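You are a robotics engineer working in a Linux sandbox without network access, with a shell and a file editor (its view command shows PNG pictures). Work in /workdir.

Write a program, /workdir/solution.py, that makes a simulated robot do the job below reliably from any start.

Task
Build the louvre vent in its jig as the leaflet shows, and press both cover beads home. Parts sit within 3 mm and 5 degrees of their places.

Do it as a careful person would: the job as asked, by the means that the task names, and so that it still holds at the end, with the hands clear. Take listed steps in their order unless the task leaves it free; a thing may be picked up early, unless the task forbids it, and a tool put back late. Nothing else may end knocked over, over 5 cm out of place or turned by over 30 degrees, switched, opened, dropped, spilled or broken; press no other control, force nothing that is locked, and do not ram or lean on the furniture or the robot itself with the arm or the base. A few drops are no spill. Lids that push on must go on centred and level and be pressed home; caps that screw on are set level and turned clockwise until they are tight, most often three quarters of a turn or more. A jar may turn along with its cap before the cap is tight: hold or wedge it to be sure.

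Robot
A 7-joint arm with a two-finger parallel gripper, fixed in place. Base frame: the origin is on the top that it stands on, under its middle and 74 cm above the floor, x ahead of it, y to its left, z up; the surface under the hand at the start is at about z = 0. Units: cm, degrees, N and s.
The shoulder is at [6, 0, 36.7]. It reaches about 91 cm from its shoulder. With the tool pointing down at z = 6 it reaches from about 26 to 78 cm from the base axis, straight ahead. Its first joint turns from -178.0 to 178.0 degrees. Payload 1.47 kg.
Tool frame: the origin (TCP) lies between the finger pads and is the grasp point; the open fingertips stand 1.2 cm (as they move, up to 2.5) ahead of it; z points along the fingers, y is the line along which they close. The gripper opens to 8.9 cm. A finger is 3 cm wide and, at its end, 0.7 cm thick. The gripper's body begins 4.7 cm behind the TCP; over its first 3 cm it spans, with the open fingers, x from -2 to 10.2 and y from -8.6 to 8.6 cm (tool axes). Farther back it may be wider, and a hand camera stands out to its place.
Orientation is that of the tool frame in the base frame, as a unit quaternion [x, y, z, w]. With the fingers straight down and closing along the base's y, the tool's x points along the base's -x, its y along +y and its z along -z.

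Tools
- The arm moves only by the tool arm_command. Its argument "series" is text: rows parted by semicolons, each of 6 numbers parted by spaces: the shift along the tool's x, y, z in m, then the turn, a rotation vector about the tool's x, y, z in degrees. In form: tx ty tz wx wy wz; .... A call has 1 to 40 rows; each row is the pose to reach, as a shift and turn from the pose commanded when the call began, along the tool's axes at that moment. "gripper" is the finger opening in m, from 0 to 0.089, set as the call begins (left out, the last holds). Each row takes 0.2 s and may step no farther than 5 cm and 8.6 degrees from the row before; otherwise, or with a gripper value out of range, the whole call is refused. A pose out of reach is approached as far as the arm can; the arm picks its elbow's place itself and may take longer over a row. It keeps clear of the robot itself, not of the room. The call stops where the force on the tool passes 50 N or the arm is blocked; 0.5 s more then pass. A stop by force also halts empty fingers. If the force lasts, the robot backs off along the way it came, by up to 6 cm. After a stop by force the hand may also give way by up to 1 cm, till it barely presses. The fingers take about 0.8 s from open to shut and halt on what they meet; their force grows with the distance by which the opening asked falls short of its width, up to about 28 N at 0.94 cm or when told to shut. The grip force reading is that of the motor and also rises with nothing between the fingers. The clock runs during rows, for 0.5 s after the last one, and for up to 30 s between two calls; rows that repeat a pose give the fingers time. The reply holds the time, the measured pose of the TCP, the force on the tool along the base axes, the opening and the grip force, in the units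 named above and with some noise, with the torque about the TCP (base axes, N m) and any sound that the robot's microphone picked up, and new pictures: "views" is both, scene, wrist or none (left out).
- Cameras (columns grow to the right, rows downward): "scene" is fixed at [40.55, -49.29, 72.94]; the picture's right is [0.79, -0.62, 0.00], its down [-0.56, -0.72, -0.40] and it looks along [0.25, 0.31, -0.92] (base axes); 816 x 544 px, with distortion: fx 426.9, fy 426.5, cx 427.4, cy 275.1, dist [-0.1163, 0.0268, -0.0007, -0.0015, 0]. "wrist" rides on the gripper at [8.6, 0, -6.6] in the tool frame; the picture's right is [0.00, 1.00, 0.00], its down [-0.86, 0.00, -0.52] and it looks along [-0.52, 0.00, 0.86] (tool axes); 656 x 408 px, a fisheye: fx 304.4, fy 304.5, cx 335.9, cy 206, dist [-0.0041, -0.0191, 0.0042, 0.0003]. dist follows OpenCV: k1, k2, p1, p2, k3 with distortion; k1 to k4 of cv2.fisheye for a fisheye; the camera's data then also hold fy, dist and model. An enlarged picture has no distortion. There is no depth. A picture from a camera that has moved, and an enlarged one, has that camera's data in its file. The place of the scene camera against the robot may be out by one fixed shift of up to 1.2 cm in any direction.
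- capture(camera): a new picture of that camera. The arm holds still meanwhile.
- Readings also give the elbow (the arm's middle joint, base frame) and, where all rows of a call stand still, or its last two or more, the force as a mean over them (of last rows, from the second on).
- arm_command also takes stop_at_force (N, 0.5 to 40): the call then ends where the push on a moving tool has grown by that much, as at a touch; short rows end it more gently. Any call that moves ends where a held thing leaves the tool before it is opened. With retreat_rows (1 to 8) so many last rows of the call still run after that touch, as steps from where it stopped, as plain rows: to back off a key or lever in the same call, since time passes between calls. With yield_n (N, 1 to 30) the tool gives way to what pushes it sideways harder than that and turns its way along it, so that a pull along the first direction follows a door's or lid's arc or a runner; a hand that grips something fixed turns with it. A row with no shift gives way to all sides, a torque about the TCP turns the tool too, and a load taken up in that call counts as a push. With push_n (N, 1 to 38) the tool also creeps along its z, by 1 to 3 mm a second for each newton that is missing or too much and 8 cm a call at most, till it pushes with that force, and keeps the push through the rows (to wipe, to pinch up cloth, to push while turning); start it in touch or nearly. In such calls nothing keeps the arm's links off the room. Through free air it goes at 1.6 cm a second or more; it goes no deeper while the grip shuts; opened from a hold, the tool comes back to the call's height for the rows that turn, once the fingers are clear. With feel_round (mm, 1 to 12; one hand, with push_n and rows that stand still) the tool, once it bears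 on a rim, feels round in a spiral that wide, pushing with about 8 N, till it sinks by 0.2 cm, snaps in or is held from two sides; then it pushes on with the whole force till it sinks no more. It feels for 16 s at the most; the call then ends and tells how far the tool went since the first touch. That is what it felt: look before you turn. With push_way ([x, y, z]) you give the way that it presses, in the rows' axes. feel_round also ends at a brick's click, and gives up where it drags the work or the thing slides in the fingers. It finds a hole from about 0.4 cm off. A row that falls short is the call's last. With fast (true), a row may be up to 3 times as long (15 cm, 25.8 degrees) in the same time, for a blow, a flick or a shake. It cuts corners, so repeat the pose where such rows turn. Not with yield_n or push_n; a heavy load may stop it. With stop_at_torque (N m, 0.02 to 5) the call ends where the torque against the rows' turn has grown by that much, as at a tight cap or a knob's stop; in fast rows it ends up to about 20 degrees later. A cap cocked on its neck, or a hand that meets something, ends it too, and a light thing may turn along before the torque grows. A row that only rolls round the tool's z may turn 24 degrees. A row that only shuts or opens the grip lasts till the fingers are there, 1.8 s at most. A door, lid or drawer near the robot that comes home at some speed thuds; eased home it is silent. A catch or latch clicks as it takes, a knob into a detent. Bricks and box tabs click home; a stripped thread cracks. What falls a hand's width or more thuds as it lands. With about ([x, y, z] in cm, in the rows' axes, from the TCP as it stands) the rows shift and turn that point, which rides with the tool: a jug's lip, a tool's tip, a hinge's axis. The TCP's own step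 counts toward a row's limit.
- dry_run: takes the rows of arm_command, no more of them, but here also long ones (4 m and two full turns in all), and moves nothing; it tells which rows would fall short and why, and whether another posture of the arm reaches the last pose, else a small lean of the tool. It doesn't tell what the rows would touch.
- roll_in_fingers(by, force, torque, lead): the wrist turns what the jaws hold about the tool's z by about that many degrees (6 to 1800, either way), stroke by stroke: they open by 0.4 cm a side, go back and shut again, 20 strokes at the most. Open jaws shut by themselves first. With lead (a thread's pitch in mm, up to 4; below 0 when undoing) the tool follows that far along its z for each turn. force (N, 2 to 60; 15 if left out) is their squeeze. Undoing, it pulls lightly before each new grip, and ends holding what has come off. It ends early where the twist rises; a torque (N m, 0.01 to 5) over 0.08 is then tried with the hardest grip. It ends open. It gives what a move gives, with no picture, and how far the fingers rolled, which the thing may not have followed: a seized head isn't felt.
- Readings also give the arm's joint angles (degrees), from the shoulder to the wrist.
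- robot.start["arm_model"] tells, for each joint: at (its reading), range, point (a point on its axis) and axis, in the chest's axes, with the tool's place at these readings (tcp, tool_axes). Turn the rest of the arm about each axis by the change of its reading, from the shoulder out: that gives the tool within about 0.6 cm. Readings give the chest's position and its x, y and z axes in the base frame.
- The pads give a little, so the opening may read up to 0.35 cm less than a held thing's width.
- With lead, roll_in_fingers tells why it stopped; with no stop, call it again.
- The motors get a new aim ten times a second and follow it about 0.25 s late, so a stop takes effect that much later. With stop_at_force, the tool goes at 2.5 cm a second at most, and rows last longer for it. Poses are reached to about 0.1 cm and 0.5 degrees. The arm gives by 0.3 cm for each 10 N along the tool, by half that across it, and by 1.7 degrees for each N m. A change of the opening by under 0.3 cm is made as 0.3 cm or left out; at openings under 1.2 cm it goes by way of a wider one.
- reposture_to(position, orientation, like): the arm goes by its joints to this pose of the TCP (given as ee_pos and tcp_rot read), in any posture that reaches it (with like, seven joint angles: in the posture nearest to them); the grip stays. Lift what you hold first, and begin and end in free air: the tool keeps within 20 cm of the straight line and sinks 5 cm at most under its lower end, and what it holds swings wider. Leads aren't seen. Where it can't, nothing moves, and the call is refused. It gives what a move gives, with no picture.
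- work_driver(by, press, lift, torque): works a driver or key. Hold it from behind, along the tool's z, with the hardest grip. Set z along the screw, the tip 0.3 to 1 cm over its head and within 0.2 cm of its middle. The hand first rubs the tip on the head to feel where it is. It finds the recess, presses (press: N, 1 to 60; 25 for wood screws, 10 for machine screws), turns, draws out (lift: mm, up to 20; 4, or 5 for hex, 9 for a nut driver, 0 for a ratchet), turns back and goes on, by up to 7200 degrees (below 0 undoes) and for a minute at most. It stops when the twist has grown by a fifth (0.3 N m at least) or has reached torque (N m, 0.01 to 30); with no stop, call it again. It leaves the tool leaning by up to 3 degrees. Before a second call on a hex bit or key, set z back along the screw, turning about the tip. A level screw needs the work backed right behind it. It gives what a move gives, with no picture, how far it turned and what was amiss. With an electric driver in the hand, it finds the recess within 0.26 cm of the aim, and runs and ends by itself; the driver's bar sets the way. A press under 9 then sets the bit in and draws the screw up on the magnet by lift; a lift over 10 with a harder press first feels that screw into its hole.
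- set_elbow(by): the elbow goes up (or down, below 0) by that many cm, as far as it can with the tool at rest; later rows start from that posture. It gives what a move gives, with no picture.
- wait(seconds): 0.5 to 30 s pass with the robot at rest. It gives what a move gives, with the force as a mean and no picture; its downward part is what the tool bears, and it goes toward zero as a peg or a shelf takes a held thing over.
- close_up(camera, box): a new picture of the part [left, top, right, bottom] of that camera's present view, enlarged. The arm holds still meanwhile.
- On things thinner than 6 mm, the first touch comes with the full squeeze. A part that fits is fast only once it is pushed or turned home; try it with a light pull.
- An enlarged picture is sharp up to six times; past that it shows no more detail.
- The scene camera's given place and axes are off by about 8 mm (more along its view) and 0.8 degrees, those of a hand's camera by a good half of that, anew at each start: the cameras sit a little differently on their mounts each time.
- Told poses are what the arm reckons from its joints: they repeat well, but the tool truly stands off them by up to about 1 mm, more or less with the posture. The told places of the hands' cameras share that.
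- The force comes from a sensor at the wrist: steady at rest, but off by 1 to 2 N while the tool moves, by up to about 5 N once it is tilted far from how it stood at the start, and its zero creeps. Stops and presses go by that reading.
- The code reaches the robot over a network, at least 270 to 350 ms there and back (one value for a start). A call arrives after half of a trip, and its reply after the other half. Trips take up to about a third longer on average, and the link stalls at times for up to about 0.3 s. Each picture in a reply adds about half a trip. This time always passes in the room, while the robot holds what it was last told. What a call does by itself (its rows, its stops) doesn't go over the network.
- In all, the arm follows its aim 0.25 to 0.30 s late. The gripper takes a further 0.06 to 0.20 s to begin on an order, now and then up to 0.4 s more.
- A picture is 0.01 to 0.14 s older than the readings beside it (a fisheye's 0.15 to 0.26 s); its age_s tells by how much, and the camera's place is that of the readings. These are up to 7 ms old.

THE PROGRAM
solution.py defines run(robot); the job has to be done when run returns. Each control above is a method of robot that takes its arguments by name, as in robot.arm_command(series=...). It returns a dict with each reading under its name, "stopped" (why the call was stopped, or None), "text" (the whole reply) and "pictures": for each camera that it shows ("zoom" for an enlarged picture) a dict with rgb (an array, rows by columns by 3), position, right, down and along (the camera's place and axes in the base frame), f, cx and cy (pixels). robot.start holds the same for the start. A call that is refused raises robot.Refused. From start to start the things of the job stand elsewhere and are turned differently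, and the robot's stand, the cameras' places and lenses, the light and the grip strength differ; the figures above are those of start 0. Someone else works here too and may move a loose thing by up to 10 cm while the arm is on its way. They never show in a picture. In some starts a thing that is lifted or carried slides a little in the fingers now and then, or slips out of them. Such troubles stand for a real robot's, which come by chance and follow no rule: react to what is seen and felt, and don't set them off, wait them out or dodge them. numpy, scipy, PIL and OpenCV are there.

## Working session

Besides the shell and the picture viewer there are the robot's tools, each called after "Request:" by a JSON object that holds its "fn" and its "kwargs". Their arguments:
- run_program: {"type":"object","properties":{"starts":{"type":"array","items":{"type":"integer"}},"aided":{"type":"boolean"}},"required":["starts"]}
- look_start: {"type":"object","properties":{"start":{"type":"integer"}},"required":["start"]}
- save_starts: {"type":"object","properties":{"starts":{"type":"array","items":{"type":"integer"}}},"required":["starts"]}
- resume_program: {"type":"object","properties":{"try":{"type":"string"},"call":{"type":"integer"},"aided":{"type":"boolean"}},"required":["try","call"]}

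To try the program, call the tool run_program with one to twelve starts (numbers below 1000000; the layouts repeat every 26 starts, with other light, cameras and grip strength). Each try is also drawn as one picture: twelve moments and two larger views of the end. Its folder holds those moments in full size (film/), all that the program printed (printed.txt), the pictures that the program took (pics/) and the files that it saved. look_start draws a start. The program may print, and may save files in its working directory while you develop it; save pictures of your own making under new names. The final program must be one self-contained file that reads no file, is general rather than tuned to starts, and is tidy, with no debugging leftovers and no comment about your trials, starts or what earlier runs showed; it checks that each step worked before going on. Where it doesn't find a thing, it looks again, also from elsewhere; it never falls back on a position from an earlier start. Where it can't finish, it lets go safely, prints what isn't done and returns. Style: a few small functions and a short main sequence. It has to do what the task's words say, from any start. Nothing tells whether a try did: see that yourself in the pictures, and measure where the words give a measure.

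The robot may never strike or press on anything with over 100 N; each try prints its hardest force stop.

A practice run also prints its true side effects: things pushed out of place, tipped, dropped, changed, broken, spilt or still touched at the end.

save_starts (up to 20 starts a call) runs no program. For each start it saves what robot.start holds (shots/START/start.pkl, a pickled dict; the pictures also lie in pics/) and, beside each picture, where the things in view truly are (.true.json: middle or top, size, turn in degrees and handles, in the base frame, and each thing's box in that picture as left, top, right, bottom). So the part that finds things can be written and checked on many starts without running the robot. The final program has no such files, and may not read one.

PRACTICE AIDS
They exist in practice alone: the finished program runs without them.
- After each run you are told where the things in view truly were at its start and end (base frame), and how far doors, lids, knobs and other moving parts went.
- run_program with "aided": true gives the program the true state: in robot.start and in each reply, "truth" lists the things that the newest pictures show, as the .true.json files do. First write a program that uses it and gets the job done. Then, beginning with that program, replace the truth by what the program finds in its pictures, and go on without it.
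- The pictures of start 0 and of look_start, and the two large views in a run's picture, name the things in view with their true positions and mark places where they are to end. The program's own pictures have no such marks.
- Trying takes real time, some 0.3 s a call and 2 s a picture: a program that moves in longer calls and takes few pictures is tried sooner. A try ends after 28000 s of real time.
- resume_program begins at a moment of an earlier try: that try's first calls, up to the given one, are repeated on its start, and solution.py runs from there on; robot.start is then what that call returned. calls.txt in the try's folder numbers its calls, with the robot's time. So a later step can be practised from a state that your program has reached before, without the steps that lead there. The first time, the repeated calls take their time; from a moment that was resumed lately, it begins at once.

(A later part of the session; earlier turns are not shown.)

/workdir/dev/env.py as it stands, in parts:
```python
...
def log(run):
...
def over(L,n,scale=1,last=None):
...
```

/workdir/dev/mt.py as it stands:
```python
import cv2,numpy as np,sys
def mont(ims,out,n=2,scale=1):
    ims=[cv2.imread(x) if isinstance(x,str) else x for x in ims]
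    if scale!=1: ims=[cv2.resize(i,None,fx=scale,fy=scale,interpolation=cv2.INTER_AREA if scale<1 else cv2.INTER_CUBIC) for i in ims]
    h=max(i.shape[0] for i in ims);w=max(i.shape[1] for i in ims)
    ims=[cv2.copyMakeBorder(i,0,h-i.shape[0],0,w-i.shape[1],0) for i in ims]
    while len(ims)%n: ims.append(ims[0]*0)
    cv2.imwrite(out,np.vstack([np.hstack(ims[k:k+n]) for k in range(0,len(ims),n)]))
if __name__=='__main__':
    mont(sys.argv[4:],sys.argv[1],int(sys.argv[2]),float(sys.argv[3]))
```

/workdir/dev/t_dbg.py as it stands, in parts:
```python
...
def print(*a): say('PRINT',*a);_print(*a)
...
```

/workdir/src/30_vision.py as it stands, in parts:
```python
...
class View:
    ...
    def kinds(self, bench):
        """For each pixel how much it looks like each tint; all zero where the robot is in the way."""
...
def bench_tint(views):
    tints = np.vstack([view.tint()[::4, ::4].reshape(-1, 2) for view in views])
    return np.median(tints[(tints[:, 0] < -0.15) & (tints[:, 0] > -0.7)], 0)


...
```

View /workdir/runs/017_start6/film.png

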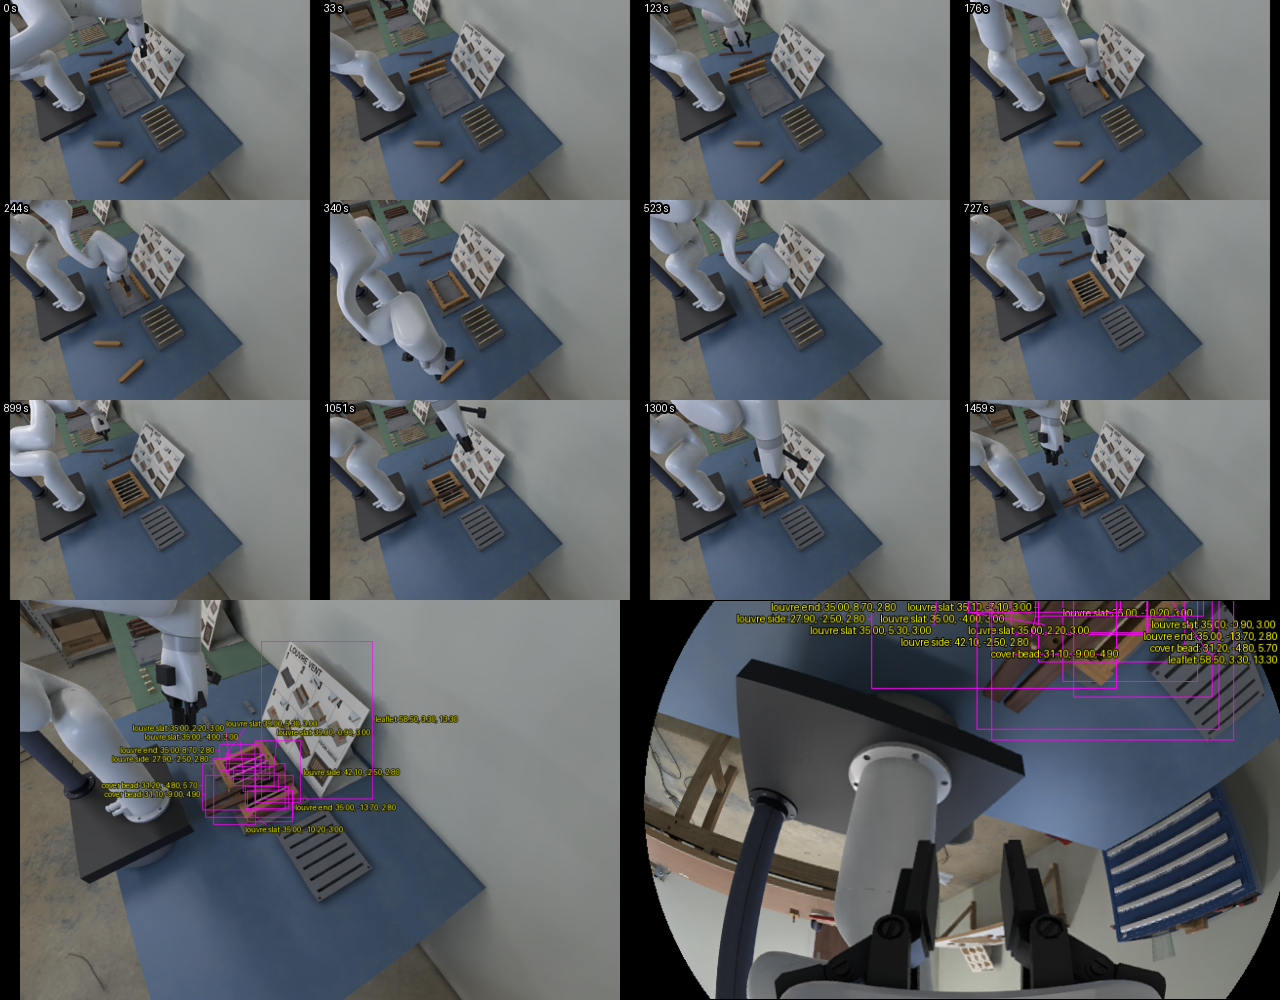

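```bash
cd /workdir && grep -v "^  fit\|^ grip\|^ release" runs/017_start5/log.txt | cut -c1-130 | sed -n '60,125p' | sed 's/arm_command stopped in//; s/the force on the tool changed.*/force/'; echo; grep -n "== bead" runs/017_start6/log.txt; sed -n '/== bead/,$p' runs/017_start6/log.txt | grep -v "^ grip" | cut -c1-130 | head -60
```

```text
== slat call 250 t=490.9
 touch c255 t502.2 left 0.10 [-0.01  0.09  0.04  0.21 -0.   -0.01] F[-1.2 -0.6  0. ]
 pick c257 t506.7 grasp [ 1.   -0.   -1.35  0.   -0.   -0.  ] to [35.01 -7.33  4.58] roll 40
 sight c264 t515.5 slid [-0.11 -0.03  0.1   0.09  1.56 -0.19] seat [ 0.01 -0.04  0.01 -0.14  0.05 -0.08]
   STOP 266  row 9: force
 touch c266 t520.8 left 0.37 [ 0.06 -0.01  0.36  0.11  0.48  0.12] F[-1.6 -0.1 -0.2]
 sight c271 t526.0 slid [-0.12 -0.03  0.1   0.09  1.61 -0.19] seat [ 0.01 -0.05 -0.   -0.14  0.05 -0.01]
   STOP 273  row 8: force
 touch c273 t530.8 left 0.41 [-0.01 -0.01  0.41  0.1   0.39  0.15] F[-2.3 -0.7  0. ]
 sight c278 t536.0 slid [-0.12 -0.03  0.1   0.11  1.63 -0.4 ] seat [ 0.01 -0.01 -0.   -0.12  0.04 -0.02]
   STOP 280  row 9: force
 touch c280 t541.2 left 0.28 [0.1  0.   0.26 0.11 0.5  0.25] F[-1.4 -0.4 -0.3]
   STOP 281  row 19: force
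 touch c281 t545.8 left 1.37 [ 0.14 -0.02  1.36  0.36  0.93  0.4 ] F[-2.2 -0.2  1.7]
 sight c286 t551.2 slid [ 0.44 -0.05  0.01  0.09 -1.19 -0.31] seat [ 0.03 -0.01 -0.01 -0.14  0.09 -0.03]
 touch c288 t556.6 left 0.11 [ 0.1  -0.02 -0.02  0.11  0.54  0.07] F[-1.4  0.6  0.7]
   STOP 289  row 18: force
 touch c289 t561.0 left 1.22 [ 0.27 -0.02  1.19  0.22  1.23  0.19] F[0.4 0.7 1.2]
 sight c294 t566.5 slid [ 0.42 -0.04  0.01  0.1  -1.19 -0.3 ] seat [ 0.02 -0.05  0.   -0.09 -0.   -0.05]
 touch c296 t571.7 left 0.15 [ 0.13  0.02 -0.07  0.17  0.41  0.2 ] F[-1.6  0.  -0.6]
   STOP 297  row 18: force
 touch c297 t576.2 left 1.19 [0.24 0.02 1.16 0.42 1.03 0.18] F[-0.5  0.   0.7]
 sight c302 t581.7 slid [ 0.42 -0.03 -0.01  0.1  -1.45 -0.26] seat [ 0.03 -0.02  0.02 -0.11  0.02 -0.01]
 touch c304 t586.9 left 0.14 [ 0.14  0.01  0.02 -0.17  0.45 -0.13] F[-1.6 -0.2 -0.6]
   STOP 305  row 19: force
 touch c305 t591.6 left 1.17 [ 0.29 -0.03  1.14  0.19  1.21  0.15] F[0.8 0.4 0.9]
PRINT Mishap with a slat: it does not go in.
   STOP 312  row 35: force
 touch c312 t609.1 left 1.48 [ 0.04 -0.02  1.48  0.23 -0.34  0.1 ] F[-1.6 -1.   0.8]
 let_go c315 t614.7 
 locate c357 t686.5 slat [ 39.82 -40.05   1.94] yaw 0.6 roll -1 pitch 0.1
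 touch c362 t699.9 left 0.03 [0.01 0.02 0.02 0.06 0.21 0.02] F[-1.1 -0.3  0.2]
 pick c364 t704.2 grasp [ 1.   -0.   -1.35  0.   -0.   -0.  ] to [35.01 -7.33  4.58] roll 40
 sight c371 t715.6 slid [-0.14 -0.02  0.56 -0.08  1.49 -0.24] seat [ 0.01 -0.03  0.01 -0.12  0.   -0.06]
 touch c373 t720.9 left 0.06 [ 0.02  0.   -0.05  0.03  0.1   0.15] F[-1.9  0.1 -0.6]
 touch c374 t725.9 left 0.12 [ 0.   -0.02  0.11 -0.08 -0.15  0.18] F[-1.5 -1.9  2.9]
 deviation c379 t732.1 [-0.   -0.    0.07  0.    0.    0.05]
== slat call 380 t=734.4
 touch c385 t747.1 left 0.04 [-0.03  0.02 -0.02  0.21 -0.01  0.12] F[-1.1 -0.2  0.2]
 pick c387 t751.6 grasp [ 1.   -0.   -1.35  0.    0.    0.  ] to [35.01 -4.23  4.58] roll 40
 sight c394 t763.5 slid [ 0.08 -0.03  0.02  0.    0.02 -0.02] seat [ 0.03 -0.02  0.01 -0.09  0.06  0.03]
 touch c396 t768.4 left 0.06 [-0.01  0.05 -0.03  0.03  0.22 -0.02] F[-1.6 -0.2 -0.5]
 touch c397 t773.5 left 0.02 [ 0.01 -0.02  0.01  0.03  0.11  0.02] F[-1.5  0.  -0.4]
 deviation c402 t779.6 [ 0.   -0.    0.06 -0.   -0.01  0.04]
== slat call 403 t=782.2
 touch c408 t796.3 left 0.04 [0.   0.04 0.02 0.1  0.23 0.1 ] F[-1.3 -0.2  0.4]
 pick c410 t800.6 grasp [ 1.   -0.   -1.35  0.    0.    0.  ] to [35.01 -1.13  4.58] roll 40
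 sight c417 t812.4 slid [ 0.11 -0.02 -0.    0.   -0.11 -0.  ] seat [ 0.02 -0.01 -0.01 -0.07  0.02 -0.01]
 touch c419 t817.3 left 0.03 [-0.02  0.02  0.02 -0.06 -0.06 -0.14] F[-1.2 -0.1 -0.7]
 touch c420 t822.4 left 0.03 [ 0.03 -0.01 -0.01 -0.06 -0.06 -0.14] F[-1.4  0.  -0.5]
 deviation c425 t828.8 [ 0.   -0.01  0.02 -0.01 -0.    0.01]
== bead call 426 t=831.1
 locate c435 t846.6 bead [41.13 39.56  1.36] yaw 35.5 roll -1 pitch -1.1
 touch c440 t860.4 left 0.13 [ 0.12  0.03  0.03 -0.06 -0.38  0.12] F[-0.5 -0.3  0.3]
 pick c442 t864.7 grasp [  8.14  -0.    -1.98   0.   -15.     0.  ] to [27.89 -7.53  5.85] roll 0
 sight c451 t878.5 slid [ 0.09 -0.01  0.06  0.03  0.03 -0.16] seat [0.04 0.03 0.01 0.   0.   0.01]
 touch c453 t883.4 left 0.09 [ 0.09  0.01 -0.03  0.11  0.14 -0.01] F[-1.8  0.6  0.2]
 touch c454 t884.8 left 0.10 [ 0.09  0.   -0.01  0.28  0.31  0.05] F[-1.8  2.3  0.9]
 deviation c459 t891.0 [-0.04  0.07 -0.08  0.01  0.04 -0.01]
   STOP 463  row 13: force
 touch c463 t899.9 left 0.43 [ 0.25  0.02  0.35  0.14  0.18 -0.12] F[-1.4 -0.2  1.5]
   HEARD 464 snap
 push c464 t901.9 z 8.65 F[-7.4  6.4 38.6]
   STOP 470  row 12: force
 touch c470 t916.6 left 0.35 [ 0.11  0.05  0.33  0.08 -0.08  0.08] F[-0.9 -0.2  0.9]
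 push c471 t918.6 z 8.23 F[-5.4  1.  37.6]

258:== bead call 369 t=725.0
== bead call 369 t=725.0
  fit#115 bead v[65, 66] 0.95 d=[-0.09  0.    0.11  0.45  0.07 -0.09]
 locate c377 t739.8 bead [29.24 47.38  1.29] yaw 153.2 roll 0 pitch -0.1
  fit#116 bead v[67] 0.93 d=[ 0.02 -0.02 -0.05 -0.01  0.14 -0.08]
 touch c382 t755.1 left 0.02 [-0.    0.01  0.01 -0.11 -0.06  0.11] F[-1.4  0.  -0.3]
 pick c384 t759.5 grasp [  5.88  -0.    -2.1    0.   -30.    -0.  ] to [27.92 -2.5   5.85] roll 0
  fit#117 bead v[68] 0.68 d=[-0.07 -0.02  0.09 -0.   -1.25 -0.05]
  fit#118 bead v[68] 0.77 d=[-0.04 -0.02 -0.09  0.01 -2.22 -0.03]
  fit#119 bead v[68] 0.77 d=[ 0.01 -0.   -0.02  0.   -0.11 -0.  ]
  fit#120 bead v[68] 0.85 d=[-0.02 -0.04 -0.35  0.04 -3.47  0.07]
  fit#121 bead v[68] 0.84 d=[ 0.01 -0.   -0.01  0.   -0.05  0.  ]
  fit#122 group v[68] 0.78 d=[ 0.04 -0.01 -0.    0.   -0.04 -0.07]
 sight c392 t771.2 slid [-0.01 -0.04 -0.36  0.04 -3.52  0.07] seat [ 0.04 -0.01 -0.    0.   -0.04 -0.07]
   STOP 394 arm_command stopped in row 5: the force on the tool changed by as much as was asked; the commanded pose now lies on th
 touch c394 t776.0 left 0.49 [ 0.1   0.23  0.43 -1.11  0.06 -0.79] F[1.2 1.6 0.5]
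  fit#123 bead v[69] 0.50 d=[-0.03 -0.    0.08  0.   -0.74 -0.  ]
  fit#124 bead v[69] 0.50 d=[-0.64 -0.01 -0.18  0.    0.26 -0.01]
  fit#125 bead v[69] 0.48 d=[-0.06 -0.   -0.02  0.    0.09 -0.  ]
  fit#126 bead v[69] 0.25 d=[ 1.95  0.03 -0.95  0.08  3.49 -0.02]
  fit#127 bead v[69] 0.27 d=[ 0.15  0.01 -0.    0.01  0.09  0.02]
  fit#128 group v[69] 0.80 d=[ 0.06 -0.03 -0.05 -0.01 -0.06 -0.09]
PRINT Mishap with a bead: the picture does not show it and its place clearly.
   STOP 405 arm_command stopped in row 8: the held thing left the tool; the commanded pose is now the measured one [-1.6, -0.1, -0
 touch c405 t794.1 left 8.38 [ 4.24 -0.05  7.22 -0.22  0.22  0.06] F[-1.6 -0.1 -0.4]
 release c407 t798.1 
 let_go c408 t799.4 
  fit#129 bead v[70, 71] 0.12 d=[ 1.95 -1.42 -0.05  0.14 -0.21  6.  ]
  fit#130 bead v[70, 71] 0.27 d=[-0.61 -1.49 -0.04  1.33 -0.09 -3.31]
  fit#131 bead v[70, 71] 0.09 d=[-1.51 -1.26  0.17  0.04 -0.19 -3.62]
  fit#132 bead v[70, 71] 0.13 d=[ 0.71 -1.35 -0.13  0.11 -0.56  5.37]
  fit#133 bead v[70, 71] 0.02 d=[ 0.33  1.34  0.07  0.33  0.61 -4.73]
  fit#134 bead v[70, 71] 0.31 d=[-0.66 -1.26 -0.34 -0.17 -0.23 -2.49]
  fit#135 bead v[72, 73, 74, 75, 76, 77, 78, 79, 80] 0.95 d=[ 0.07 -0.1   0.25 -0.68 -0.14  0.05]
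  fit#136 bead v[72, 73, 74, 75, 76, 77, 78, 79, 80] 0.97 d=[ 0.31 -0.37 -0.71 -1.92  0.08 -0.17]
  fit#137 bead v[81, 82] 0.96 d=[-0.01 -0.08  0.14  0.61  0.07  0.06]
 locate c451 t867.5 bead [40.07 31.32  1.59] yaw 0.1 roll 0 pitch 0.1
  fit#138 bead v[83] 0.97 d=[-0.03 -0.05 -0.12  0.    0.19 -0.12]
 touch c456 t882.1 left 0.05 [-0.05  0.02  0.01  0.19 -0.1   0.09] F[0.  0.7 1.5]
   STOP 458 arm_command stopped in row 8: the held thing left the tool; the commanded pose is now the measured one [-0.2, 0.4, 1.2
PRINT Mishap with a bead: the hand was stopped (stopped in row 8: the held thing left the tool; the commanded pose is now the meas
 let_go c460 t889.2 
  fit#139 bead v[84, 85] 0.30 d=[ 1.14 -0.89  0.06  3.36 -0.15  4.04]
  fit#140 bead v[84, 85] 0.23 d=[ 0.36 -1.41  0.   -0.16  0.21 -3.52]
  fit#141 bead v[84, 85] 0.37 d=[ 0.44 -1.42  0.03  3.02  0.47  4.01]
  fit#142 bead v[84, 85] 0.09 d=[ 1.21 -1.39  0.04  0.2  -0.18 -5.72]
  fit#143 bead v[84, 85] 0.18 d=[-1.42 -1.38 -0.03 -0.22 -0.45 -5.17]
  fit#144 bead v[84, 85] 0.20 d=[ 0.89 -1.35 -0.06  0.49 -0.84  0.41]
  fit#145 bead v[84, 85] 0.17 d=[ 0.41  1.   -0.01  0.12 -0.01 -6.68]
  fit#146 bead v[84, 85] 0.05 d=[ 0.86 -1.2   0.   -0.06 -0.04 -4.53]
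  fit#147 bead v[84, 85] 0.23 d=[ 0.54 -1.39 -0.01 -0.35  0.09 -3.4 ]
  fit#148 bead v[86, 87, 88, 89, 90, 91, 92, 93, 94] 0.97 d=[ 0.29 -0.38 -0.68 -1.42  0.13 -0.23]
  fit#149 bead v[86, 87, 88, 89, 90, 91, 92, 93, 94] 0.94 d=[ 0.55  0.11 -0.8  -0.68  0.04 -2.08]
  fit#150 bead v[95, 96] 0.95 d=[-0.   -0.07 -0.05  1.18 -0.13  0.19]
 locate c504 t961.4 bead [31.48 50.54  0.47] yaw 150.0 roll 180 pitch -0.0
PRINT Mishap with a bead: there is no way to take the bead from where it lies.
 let_go c506 t968.6 
  fit#151 bead v[97, 98] 0.96 d=[ 0.01 -0.02 -0.03  0.18 -0.04  0.01]
 locate c512 t977.6 bead [31.46 50.53  0.5 ] yaw 149.9 roll 180 pitch -0.0
  fit#152 bead v[99] 0.96 d=[-0.   -0.06  0.1  -0.02  0.29  0.03]
 touch c517 t992.8 left 0.05 [-0.01  0.02 -0.05  0.17  0.09 -0.18] F[-0.5 -0.1  0.6]
```

```bash
cd /workdir && cat dev/ov.py; ls -la --time-style=full-iso runs/017_start5/log.txt runs/017_start6/log.txt solution.py | cut -c30-; grep -n "fit#.* slat v" runs/017_start5/log.txt | sed -n '1,40p' | cut -c1-100
```

```text
from env import *
L=log(sys.argv[1]);sc=float(sys.argv[2])
mont([over(L,int(n),sc) for n in sys.argv[3:]],'/workdir/pics/m.png',2)
7 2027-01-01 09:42:49.613234567 +0000 runs/017_start5/log.txt
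5 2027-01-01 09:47:16.456371593 +0000 runs/017_start6/log.txt
2 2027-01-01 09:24:48.013479980 +0000 solution.py
107:  fit#51 slat v[37] 0.86 d=[-0.18  0.51  0.04  0.02 -0.    0.44]
111:  fit#52 slat v[38] 0.74 d=[-0.03 -0.   -0.01  0.    0.15 -0.01]
112:  fit#53 slat v[38] 0.75 d=[-0.06 -0.01  0.02 -0.01  0.83 -0.02]
113:  fit#54 slat v[38] 0.75 d=[-0.   -0.    0.01 -0.    0.07 -0.  ]
114:  fit#55 slat v[38] 0.76 d=[-0.12 -0.01  0.12 -0.11  1.49 -0.05]
115:  fit#56 slat v[38] 0.76 d=[-0.    0.    0.01 -0.    0.02  0.  ]
120:  fit#58 slat v[39] 0.75 d=[ 0.    0.01  0.01  0.    0.02 -0.01]
121:  fit#59 slat v[39] 0.75 d=[-0.01  0.01  0.04  0.   -0.12 -0.03]
122:  fit#60 slat v[39] 0.74 d=[-0.   -0.    0.01  0.   -0.02 -0.  ]
123:  fit#61 slat v[39] 0.74 d=[-0.02  0.    0.07 -0.01 -0.03 -0.05]
124:  fit#62 slat v[39] 0.74 d=[ 0.    0.    0.   -0.   -0.02 -0.  ]
132:  fit#65 slat v[40] 0.97 d=[-0.   -0.03  0.04  0.01  0.   -0.17]
133:  fit#66 slat v[40] 0.96 d=[-0.1  -0.03  0.01  0.01  0.   -0.18]
134:  fit#67 slat v[40] 0.93 d=[-0.1  -0.03 -0.11 -0.    0.01 -0.17]
135:  fit#68 slat v[40] 0.91 d=[-0.15 -0.04 -0.2  -0.01 -0.02 -0.17]
136:  fit#69 slat v[40] 0.89 d=[-0.16 -0.04 -0.26 -0.02 -0.01 -0.13]
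137:  fit#70 slat v[40] 0.72 d=[-0.03 -0.03 -0.09 -0.01 -0.01 -0.14]
138:  fit#71 slat v[40] 0.56 d=[-0.06 -0.09  0.01  0.01  0.01 -0.14]
139:  fit#72 slat v[40] 0.60 d=[ 0.04 -0.1   0.02  0.    0.01 -0.16]
143:  fit#73 slat v[41] 0.90 d=[-0.26  0.51  0.06 -0.02 -0.01  0.47]
147:  fit#74 slat v[42] 0.76 d=[-0.06 -0.01 -0.01  0.    0.03 -0.01]
148:  fit#75 slat v[42] 0.76 d=[-0.06 -0.02 -0.    0.03  0.16 -0.08]
149:  fit#76 slat v[42] 0.77 d=[-0.   -0.   -0.    0.    0.01 -0.01]
150:  fit#77 slat v[42] 0.76 d=[-0.01 -0.03  0.09  0.12  1.57 -0.13]
151:  fit#78 slat v[42] 0.76 d=[-0.    0.    0.    0.    0.02 -0.  ]
159:  fit#81 slat v[43] 0.97 d=[-0.   -0.01  0.07  0.    0.   -0.07]
160:  fit#82 slat v[43] 0.96 d=[-0.11 -0.02 -0.01 -0.   -0.   -0.08]
164:  fit#83 slat v[44] 0.86 d=[-0.23  0.5   0.06 -0.   -0.06  0.45]
168:  fit#84 slat v[45] 0.81 d=[-0.02 -0.   -0.   -0.    0.01  0.  ]
176:  fit#87 slat v[46] 0.97 d=[-0.   -0.01  0.07  0.    0.   -0.04]
177:  fit#88 slat v[46] 0.96 d=[-0.1  -0.01 -0.03 -0.    0.01 -0.05]
181:  fit#89 slat v[47] 0.90 d=[-0.1   0.51  0.04  0.02 -0.    0.45]
185:  fit#90 slat v[48] 0.71 d=[-0.01 -0.01  0.    0.    0.08 -0.01]
186:  fit#91 slat v[48] 0.75 d=[-0.06 -0.02  0.02  0.02  0.99 -0.07]
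187:  fit#92 slat v[48] 0.75 d=[-0.01 -0.    0.01  0.    0.13 -0.01]
188:  fit#93 slat v[48] 0.77 d=[-0.11 -0.03  0.1   0.08  1.54 -0.18]
189:  fit#94 slat v[48] 0.77 d=[-0.   -0.    0.    0.    0.02 -0.  ]
194:  fit#96 slat v[49] 0.80 d=[-0.01 -0.   -0.    0.    0.05 -0.01]
199:  fit#98 slat v[50] 0.77 d=[ 0.    0.01  0.    0.    0.02 -0.01]
200:  fit#99 slat v[50] 0.78 d=[ 0.    0.01 -0.    0.02  0.03 -0.05]
```

```bash
cd /workdir/dev && cat > ovf.py <<'EOF'
from env import *
# ovf.py RUN scale cols fit#[:x0,y0,x1,y1] ... : overlay single fits
L=log(sys.argv[1]);sc=float(sys.argv[2]);ims=[]
for a in sys.argv[4:]:
    k,_,crop=a.partition(':');k,_,vi=k.partition('/');f=L['fits'][int(k)];v=f['V'][int(vi or 0)]
    im=over(dict(views=L['views'],fits=[f]),v.n,sc)
    if crop:
        x0,y0,x1,y1=[int(int(c)*sc) for c in crop.split(',')];im=im[y0:y1,x0:x1].copy()
    cv2.putText(im,'#'+k,(5,45),0,.6,(0,255,255),2);ims.append(im)
mont(ims,'/workdir/pics/m.png',int(sys.argv[3]))
EOF
python3 ovf.py 017_start5 1 2 51 90 94 98
```

```text
(no output)
```

View /workdir/pics/m.png

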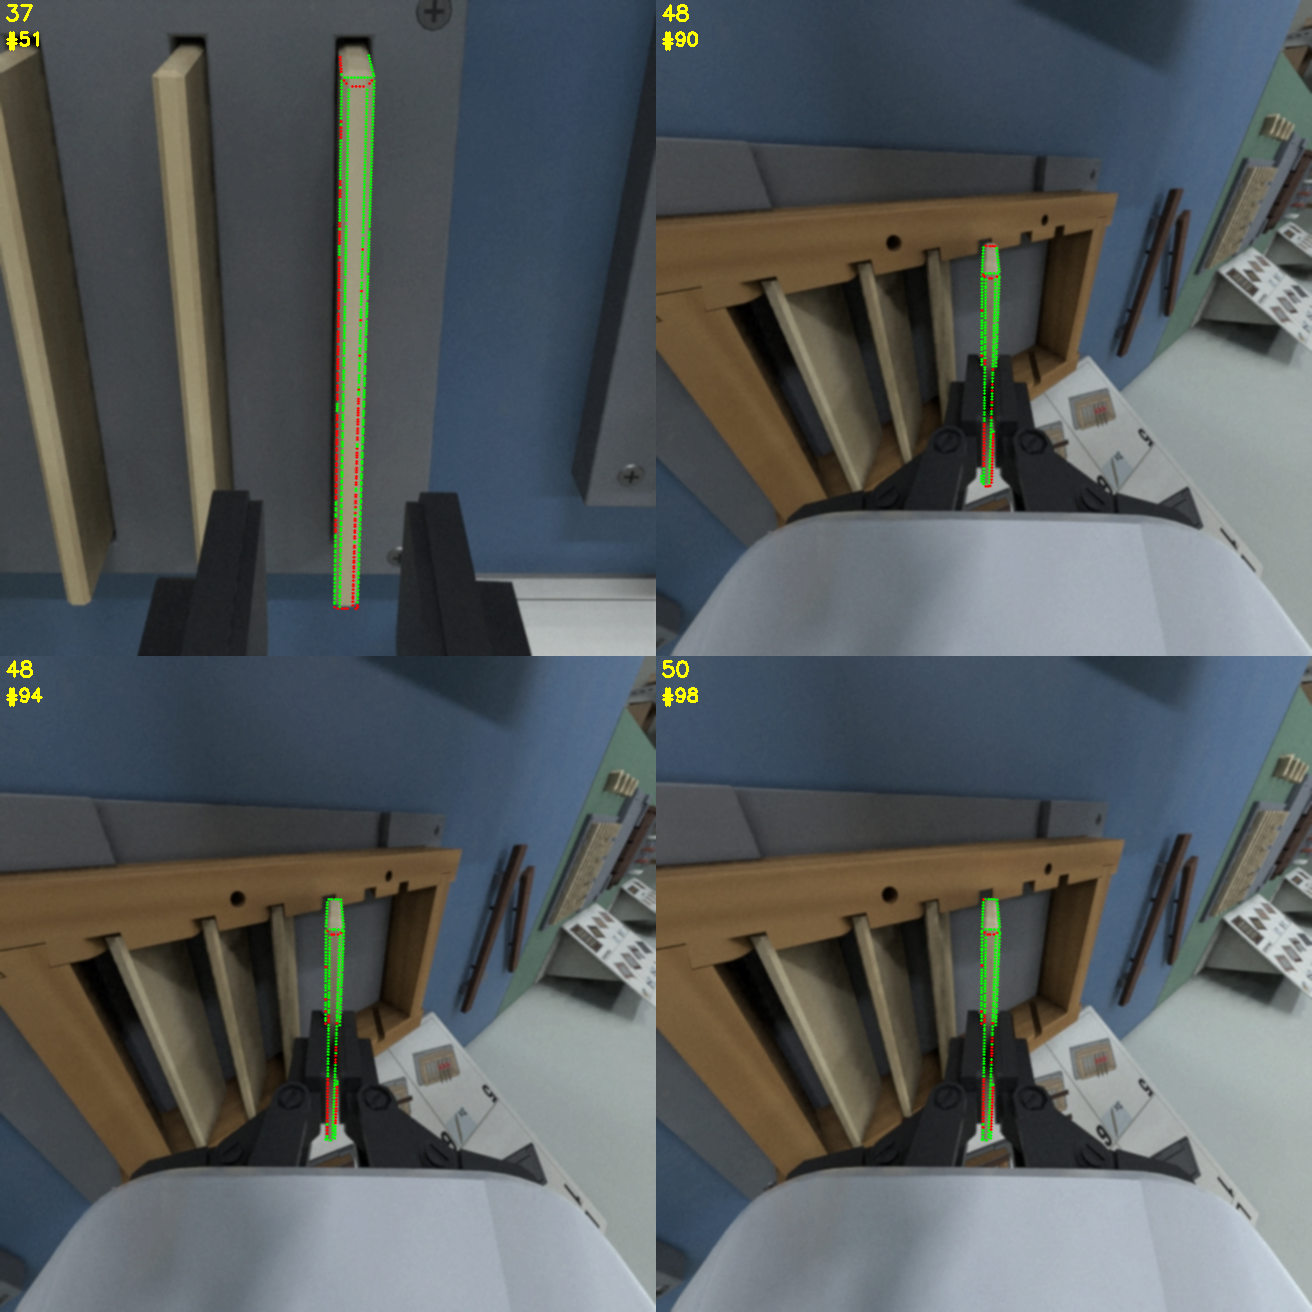

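```bash
cd /workdir/dev && cat > crop.py <<'EOF'
from env import *
# crop.py RUN cols size view:x0,y0,x1,y1[:fit] ...
L=log(sys.argv[1]);S=int(sys.argv[3]);ims=[]
for a in sys.argv[4:]:
    k,crop,*f=a.split(':');x0,y0,x1,y1=map(int,crop.split(','));sc=S/max(x1-x0,y1-y0)
    im=over(dict(views=L['views'],fits=[L['fits'][int(i)] for i in f]),int(k),sc)[int(y0*sc):int(y1*sc),int(x0*sc):int(x1*sc)]
    im=np.clip(im.astype(float)*1.35,0,255).astype(np.uint8);cv2.putText(im,a.split(':')[0],(5,20),0,.6,(0,255,255),2);ims.append(im)
mont(ims,'/workdir/pics/m.png',int(sys.argv[2]))
EOF
python3 crop.py 017_start5 3 400 37:130,20,250,140 37:30,520,150,640 48:300,225,370,295 48:300,225,370,295:90 48:300,430,370,500 48:300,430,370,500:90; grep -n "slat v" ../runs/017_start6/log.txt | awk '{print $3,$4,$5,$6,$7,$8,$9,$10,$11,$12}' | head -0; grep "sight" ../runs/017_start6/log.txt | cut -c1-90
```

```text
 sight c69 t164.0 slid [ 0.04 -0.03 -0.02  0.01 -0.14  0.03] seat [ 0.02  0.02 -0.05 -0.06
 sight c116 t249.9 slid [-0.09 -0.03 -0.08 -0.02  0.11 -0.05] seat [ 0.05 -0.05 -0.06 -0.1
 sight c146 t302.1 slid [ 0.01 -0.06 -0.01  0.03  0.04 -0.07] seat [ 0.02 -0.03 -0.02 -0.0
 sight c154 t312.3 slid [ 0.02 -0.06  0.    0.06 -0.03 -0.02] seat [ 0.01 -0.01 -0.   -0.0
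 sight c185 t373.8 slid [-0.01 -0.06 -0.01  0.01  0.03  0.13] seat [ 0.06 -0.01  0.01  0.1
 sight c193 t384.0 slid [-0.02 -0.07 -0.    0.02  0.02  0.14] seat [ 0.06 -0.03  0.02  0.1
 sight c201 t394.1 slid [-0.03 -0.07 -0.    0.02 -0.19  0.1 ] seat [ 0.05 -0.03  0.01  0.1
 sight c224 t439.6 slid [ 0.03  0.02  0.01 -0.    0.01 -0.03] seat [-0.03 -0.03 -0.09 -0.0
 sight c247 t481.1 slid [-0.09  0.02 -0.04 -0.03  0.5  -0.06] seat [-0.02 -0.04 -0.07 -0.0
 sight c270 t528.2 slid [ 0.06 -0.05 -0.01  0.   -0.   -0.01] seat [ 0.01 -0.11  0.03 -0.0
 sight c293 t577.8 slid [ 0.09 -0.02 -0.02 -0.    0.11 -0.02] seat [ 0.03 -0.03  0.03 -0.0
 sight c300 t587.6 slid [ 0.12 -0.04 -0.04  0.    0.17 -0.01] seat [ 0.03 -0.04  0.02 -0.0
 sight c307 t597.4 slid [ 0.08 -0.05 -0.08  0.03  0.33  0.04] seat [ 0.01 -0.06  0.01 -0.0
 sight c314 t607.4 slid [ 0.06 -0.05 -0.53  0.21 -3.04  0.09] seat [ 0.02 -0.07  0.01 -0.0
 sight c337 t656.7 slid [ 0.06 -0.04 -0.01  0.   -0.04 -0.01] seat [ 0.05 -0.09 -0.01 -0.0
 sight c360 t706.0 slid [ 0.12 -0.04 -0.02  0.   -0.05 -0.  ] seat [ 0.03 -0.06  0.01  0.0
 sight c392 t771.2 slid [-0.01 -0.04 -0.36  0.04 -3.52  0.07] seat [ 0.04 -0.01 -0.    0. 
```

View /workdir/pics/m.png

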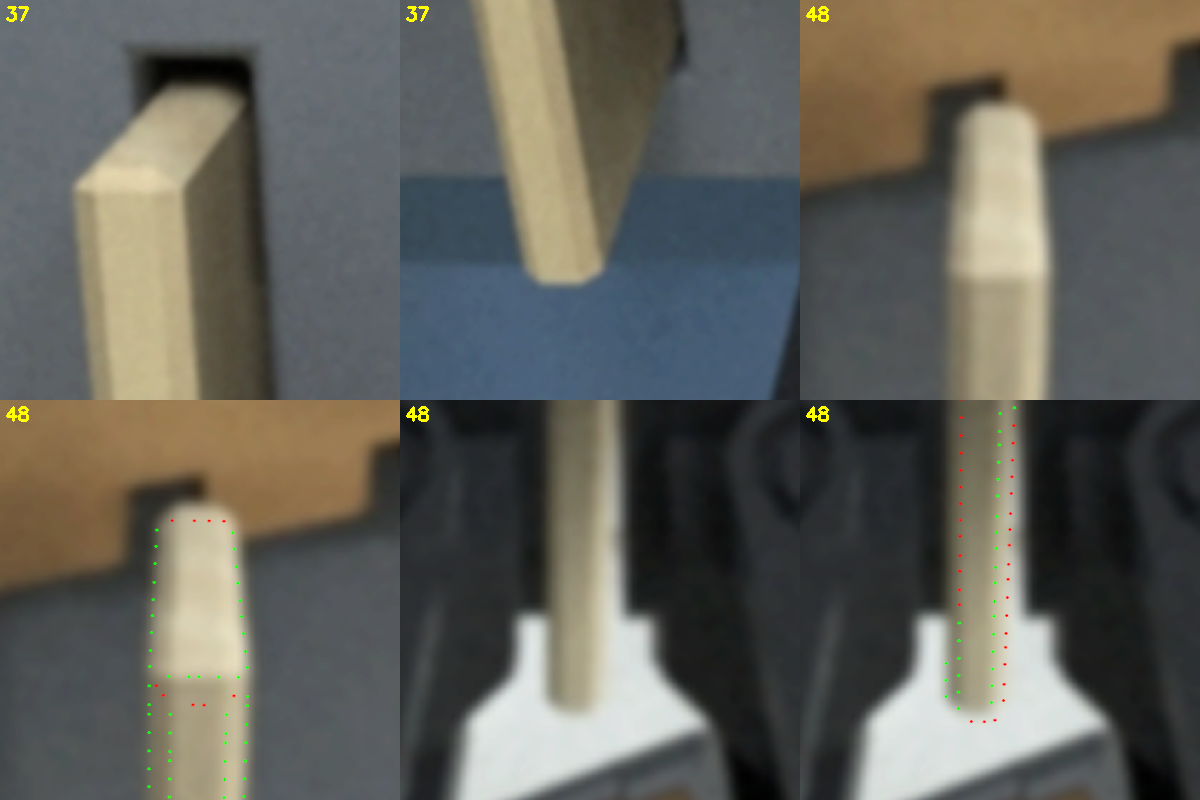

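```bash
cd /workdir && grep -v "^  fit\|^ grip\|^ release\|STOP" runs/017_start6/log.txt | cut -c1-130 | sed -n '8,75p' | grep -v "^ touch.*left 0.[01]"; sed -n '/locate c512/,$p' runs/017_start6/log.txt | grep -v "^  fit\|^ grip" | cut -c1-140
```

```text
 deviation c77 t179.7 [ 0.13 -0.01  0.16  0.01 -0.15 -0.01]
 touch c82 t189.1 left 0.22 [ 0.02  0.04  0.22  0.08  0.08 -0.26] F[-2.2  0.7  6.2]
 push_on c84 t193.1 
 deviation c86 t194.4 [ 0.14  0.    0.18  0.01 -0.14 -0.02]
 touch c91 t203.8 left 0.20 [-0.02  0.01  0.2   0.08  0.08 -0.26] F[-2.1  0.8  6.1]
 push_on c93 t207.8 
 deviation c95 t209.1 [ 0.13  0.    0.11  0.02 -0.01 -0.02]
== side call 96 t=211.4
 locate c102 t219.8 side [29.02 17.13  2.01] yaw -6.5 roll 0 pitch 0.1
 pick c109 t240.4 grasp [  1.23  -0.    -0.48   0.   -30.    -0.  ] to [27.88 -2.48  4.77] roll 0
 sight c116 t249.9 slid [-0.09 -0.03 -0.08 -0.02  0.11 -0.05] seat [ 0.05 -0.05 -0.06 -0.12 -0.03 -0.19]
 deviation c124 t264.5 [ 0.12 -0.05  0.06 -0.02 -0.14 -0.23]
== end call 125 t=266.8
 locate c131 t276.6 end [ 12.36 -27.91   1.97] yaw 147.1 roll 0 pitch -0.0
 pick c138 t293.1 grasp [  1.64  -0.    -0.61   0.   -15.     0.  ] to [ 35.06 -13.68   4.8 ] roll 0
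 sight c146 t302.1 slid [ 0.01 -0.06 -0.01  0.03  0.04 -0.07] seat [ 0.02 -0.03 -0.02 -0.03  0.12  0.  ]
 touch c148 t307.0 left 0.67 [ 0.17 -0.05  0.64 -0.1  -0.02 -0.15] F[-0.1  0.   0.3]
 sight c154 t312.3 slid [ 0.02 -0.06  0.    0.06 -0.03 -0.02] seat [ 0.01 -0.01 -0.   -0.04  0.14 -0.  ]
 deviation c162 t328.6 [ 0.03 -0.    0.06 -0.    0.06  0.16]
== end call 163 t=331.0
 locate c169 t341.6 end [ 16.91 -45.56   1.92] yaw 11.4 roll 0 pitch 0.1
 pick c176 t361.0 grasp [ 1.   -0.   -0.57  0.    0.    0.  ] to [35.03  8.72  4.8 ] roll 0
 sight c185 t373.8 slid [-0.01 -0.06 -0.01  0.01  0.03  0.13] seat [ 0.06 -0.01  0.01  0.12  0.07 -0.08]
 touch c187 t378.8 left 0.59 [-0.01 -0.05  0.58 -0.01 -0.03 -0.12] F[-0.3 -0.2 -0.5]
 sight c193 t384.0 slid [-0.02 -0.07 -0.    0.02  0.02  0.14] seat [ 0.06 -0.03  0.02  0.15  0.09 -0.11]
 touch c195 t388.9 left 0.68 [-0.05  0.03  0.67  0.01 -0.07  0.04] F[-0.3  0.  -0.6]
 sight c201 t394.1 slid [-0.03 -0.07 -0.    0.02 -0.19  0.1 ] seat [ 0.05 -0.03  0.01  0.12  0.07 -0.12]
 deviation c209 t411.0 [ 0.04  0.01  0.05 -0.   -0.16 -0.07]
== slat call 210 t=413.2
 pick c217 t430.6 grasp [ 1.   -0.   -1.35  0.   -0.   -0.  ] to [ 35.06 -13.38   6.72] roll 40
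 sight c224 t439.6 slid [ 0.03  0.02  0.01 -0.    0.01 -0.03] seat [-0.03 -0.03 -0.09 -0.07  0.03 -0.01]
 deviation c232 t453.2 [-0.   -0.02  0.06  0.    0.   -0.06]
== slat call 233 t=456.6
 pick c240 t472.3 grasp [ 1.   -0.   -1.35  0.   -0.   -0.  ] to [35.05 -8.48  4.58] roll 40
 sight c247 t481.1 slid [-0.09  0.02 -0.04 -0.03  0.5  -0.06] seat [-0.02 -0.04 -0.07 -0.06 -0.01 -0.02]
 touch c250 t491.3 left 0.25 [-0.06 -0.04  0.24 -0.2   0.43 -0.17] F[-4.6 -0.6  6.6]
 deviation c255 t498.2 [ 0.   -0.02  0.06 -0.    0.   -0.08]
== slat call 256 t=500.6
 pick c263 t516.2 grasp [ 1.   -0.   -1.35  0.    0.    0.  ] to [35.05 -5.38  4.58] roll 40
 sight c270 t528.2 slid [ 0.06 -0.05 -0.01  0.   -0.   -0.01] seat [ 0.01 -0.11  0.03 -0.05  0.08 -0.04]
 deviation c278 t544.8 [-0.   -0.01  0.06  0.   -0.    0.03]
== slat call 279 t=547.1
 pick c286 t565.8 grasp [ 1.   -0.   -1.35  0.    0.    0.  ] to [35.04 -2.28  4.58] roll 40
 sight c293 t577.8 slid [ 0.09 -0.02 -0.02 -0.    0.11 -0.02] seat [ 0.03 -0.03  0.03 -0.06  0.08 -0.05]
 touch c295 t582.4 left 0.56 [-0.09  0.04  0.55  0.06 -0.16  0.26] F[-0.3  0.5  0.3]
 sight c300 t587.6 slid [ 0.12 -0.04 -0.04  0.    0.17 -0.01] seat [ 0.03 -0.04  0.02 -0.07  0.06 -0.03]
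 touch c302 t592.2 left 0.54 [-0.1   0.    0.53  0.05 -0.12  0.14] F[0.1 1.  1.1]
 sight c307 t597.4 slid [ 0.08 -0.05 -0.08  0.03  0.33  0.04] seat [ 0.01 -0.06  0.01 -0.07  0.07 -0.03]
 touch c309 t602.2 left 0.48 [-0.11 -0.01  0.46  0.01 -0.19  0.26] F[-0.2  1.1  0. ]
 sight c314 t607.4 slid [ 0.06 -0.05 -0.53  0.21 -3.04  0.09] seat [ 0.02 -0.07  0.01 -0.09  0.06 -0.03]
 locate c512 t977.6 bead [31.46 50.53  0.5 ] yaw 149.9 roll 180 pitch -0.0
 touch c517 t992.8 left 0.05 [-0.01  0.02 -0.05  0.17  0.09 -0.18] F[-0.5 -0.1  0.6]
 pick c519 t997.2 grasp [   7.5    -0.      2.68 -180.      0.      0.  ] to [31.05 -6.03  5.84] roll -108
 touch c526 t1011.0 left 0.06 [ 0.03  0.04 -0.03 -0.06 -0.19 -0.23] F[ 0.8  2.5 -0.5]
   STOP 527 arm_command stopped in row 16: the force on the tool changed by as much as was asked; the commanded pose now lies on the row's l
 touch c527 t1015.1 left 0.49 [ 0.02 -0.47  0.14 -0.06 -0.07 -0.  ] F[ 0.9  2.3 -0.3]
 release c529 t1018.8 
 put_down c529 t1018.8 
 locate c571 t1086.0 bead [41.02 28.11  0.42] yaw 3.9 roll 180 pitch -0.0
PRINT Mishap with a bead: there is no way to take the bead from where it lies.
 let_go c573 t1091.8 
 locate c579 t1099.9 bead [41.02 28.12  0.55] yaw 3.9 roll 180 pitch 0.0
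 touch c584 t1117.9 left 0.08 [ 0.05  0.06  0.01  0.1  -0.11  0.01] F[-0.8 -0.1  0.8]
 pick c586 t1122.2 grasp [   7.5    -0.      2.68 -180.      0.      0.  ] to [31.05 -6.03  5.84] roll -108
   STOP 594 arm_command stopped in row 11: the force on the tool changed by as much as was asked; the commanded pose now lies on the row's l
 touch c594 t1140.7 left 1.15 [ 0.04 -1.09  0.38 -0.22  0.09 -0.03] F[0.4 2.2 1.4]
   STOP 595 arm_command stopped in row 2: the force on the tool changed by as much as was asked; the commanded pose now lies on the row's li
 touch c595 t1142.0 left 3.25 [ 0.03 -3.08  1.05 -0.22  0.09 -0.03] F[0.7 1.9 0.8]
 release c597 t1145.8 
 put_down c597 t1145.8 
PRINT Mishap with a bead: a bead is not to be found.
 let_go c683 t1295.0 
PRINT Mishap with a bead: a bead is not to be found.
 let_go c775 t1455.8 
PRINT The vent is not finished: a bead could not be put in its place. Not built in: bead, bead.
 let_go c777 t1458.4 
cam [-0.06 -0.18 -1.01 -0.01 -0.28  0.09] t 1458.4
```

```bash
cd /workdir/dev && sed -n '/put_down c529/,/locate c571/p' ../runs/017_start6/log.txt | cut -c1-110 | head -14;  sed -n '/put_down c597/,/not to be/p' ../runs/017_start6/log.txt | cut -c1-110 | head -9; python3 - <<'EOF'
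from env import *
L=log('017_start6')
ims=[over(dict(views=L['views'],fits=[L['fits'][k]]),L['fits'][k]['views'][0],.66) for k in (121,123,138)]
ims+=[over(dict(views=L['views'],fits=[]),k,.66) for k in (100,101,116)]
mont(ims,'/workdir/pics/m.png',3)
EOF
```

```text
 put_down c529 t1018.8 
  fit#153 bead v[100, 101] 0.47 d=[ 0.33  0.41  0.15  6.86  0.14 -0.17]
  fit#154 bead v[100, 101] 0.53 d=[ 0.83 -0.81 -0.08 -1.75  0.05  0.53]
  fit#155 bead v[100, 101] 0.31 d=[-0.38 -1.71  0.18  0.42 -1.08  4.29]
  fit#156 bead v[100, 101] 0.57 d=[ 0.03 -1.08 -0.03 -0.77  0.32  0.05]
  fit#157 bead v[100, 101] 0.25 d=[-1.3   0.65  0.08 -0.18  0.06 -0.77]
  fit#158 bead v[100, 101] 0.46 d=[-0.23  0.52  0.07 -2.    0.15 -0.24]
  fit#159 bead v[100, 101] 0.35 d=[-0.25 -0.27 -0.    0.04  0.01  1.94]
  fit#160 bead v[100, 101] 0.67 d=[-0.37 -0.5  -0.01 -0.46 -0.33  0.86]
  fit#161 bead v[100, 101] 0.60 d=[-0.52  1.21  0.01  1.47  0.38 -0.11]
  fit#162 bead v[100, 101] 0.35 d=[ 0.1  -1.54  0.2   0.98 -0.77  3.13]
  fit#163 bead v[102, 103, 104, 105, 106, 107, 108, 109, 110] 0.95 d=[ 0.01 -0.32 -0.81 -0.73 -0.04  0.91]
  fit#164 bead v[102, 103, 104, 105, 106, 107, 108, 109, 110] 0.83 d=[ 0.46 -0.97  0.1   0.03 -0.4  -0.36]
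  fit#165 bead v[111, 112] 0.96 d=[-0.02 -0.07  0.03  0.51  0.06  0.04]
 put_down c597 t1145.8 
  fit#168 bead v[116, 117] 0.42 d=[ 0.35  1.51 -0.01 -0.06 -0.07 -2.35]
  fit#169 bead v[116, 117] 0.57 d=[-0.82 -0.58  0.14 -2.49  0.46  2.59]
  fit#170 bead v[116, 117] 0.69 d=[-1.93  0.79  0.19 -1.69  0.39  2.46]
  fit#171 bead v[116, 117] 0.51 d=[-0.73 -0.65 -0.03 -1.94  0.89  2.77]
  fit#172 bead v[116, 117] 0.44 d=[ 0.31  1.12 -0.13 -0.47  0.57  1.57]
  fit#173 bead v[116, 117] 0.35 d=[-1.33 -0.11 -0.08  0.8   0.48 -3.18]
  fit#174 bead v[116, 117] 0.34 d=[-1.23 -1.36 -0.09  0.31  0.16 -0.13]
  fit#175 bead v[116, 117] 0.47 d=[-1.94  0.4   0.   -0.99 -0.24  6.17]
```

View /workdir/pics/m.png

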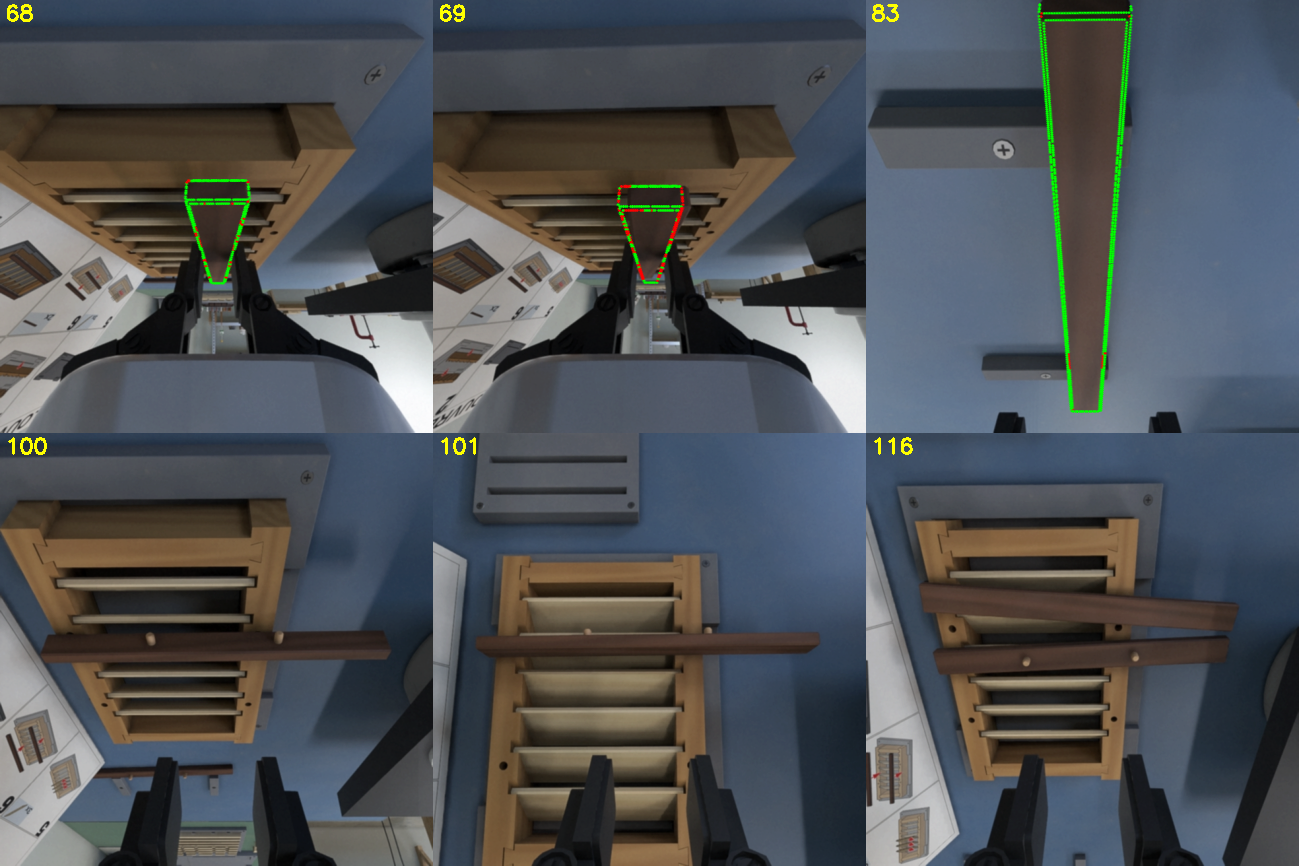

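```bash
cd /workdir/dev && python3 - <<'EOF'
from env import *
L=log('017_start6');V=L['views'];bench=bench_tint(V[:9]);print(bench)
pal=np.array([(160,80,20),(128,128,128),(120,220,220),(0,140,255),(0,0,160),(0,200,0)],float)
ims=[over(dict(views=V,fits=[L['fits'][k]]),n,1)[230:420,30:640] for k,n in ((160,100),(160,101),(170,116),(170,117))]
ims+=[(V[n].kinds(bench)@pal).astype(np.uint8)[230:420,30:640] for n in (100,101,116,117)]
ims+=[cv2.resize((V[n].kinds(bench)@pal).astype(np.uint8),(305,305)) for n in ()]
ims.append(np.hstack([cv2.resize((V[n].kinds(bench)@pal).astype(np.uint8),(305,305)) for n in (14,15)]))
ims.append(np.hstack([cv2.resize((V[n].kinds(bench)@pal).astype(np.uint8),(305,305)) for n in (65,95)]))
mont(ims,'/workdir/pics/m.png',2)
EOF
```

```text
[-0.43 -0.02]
```

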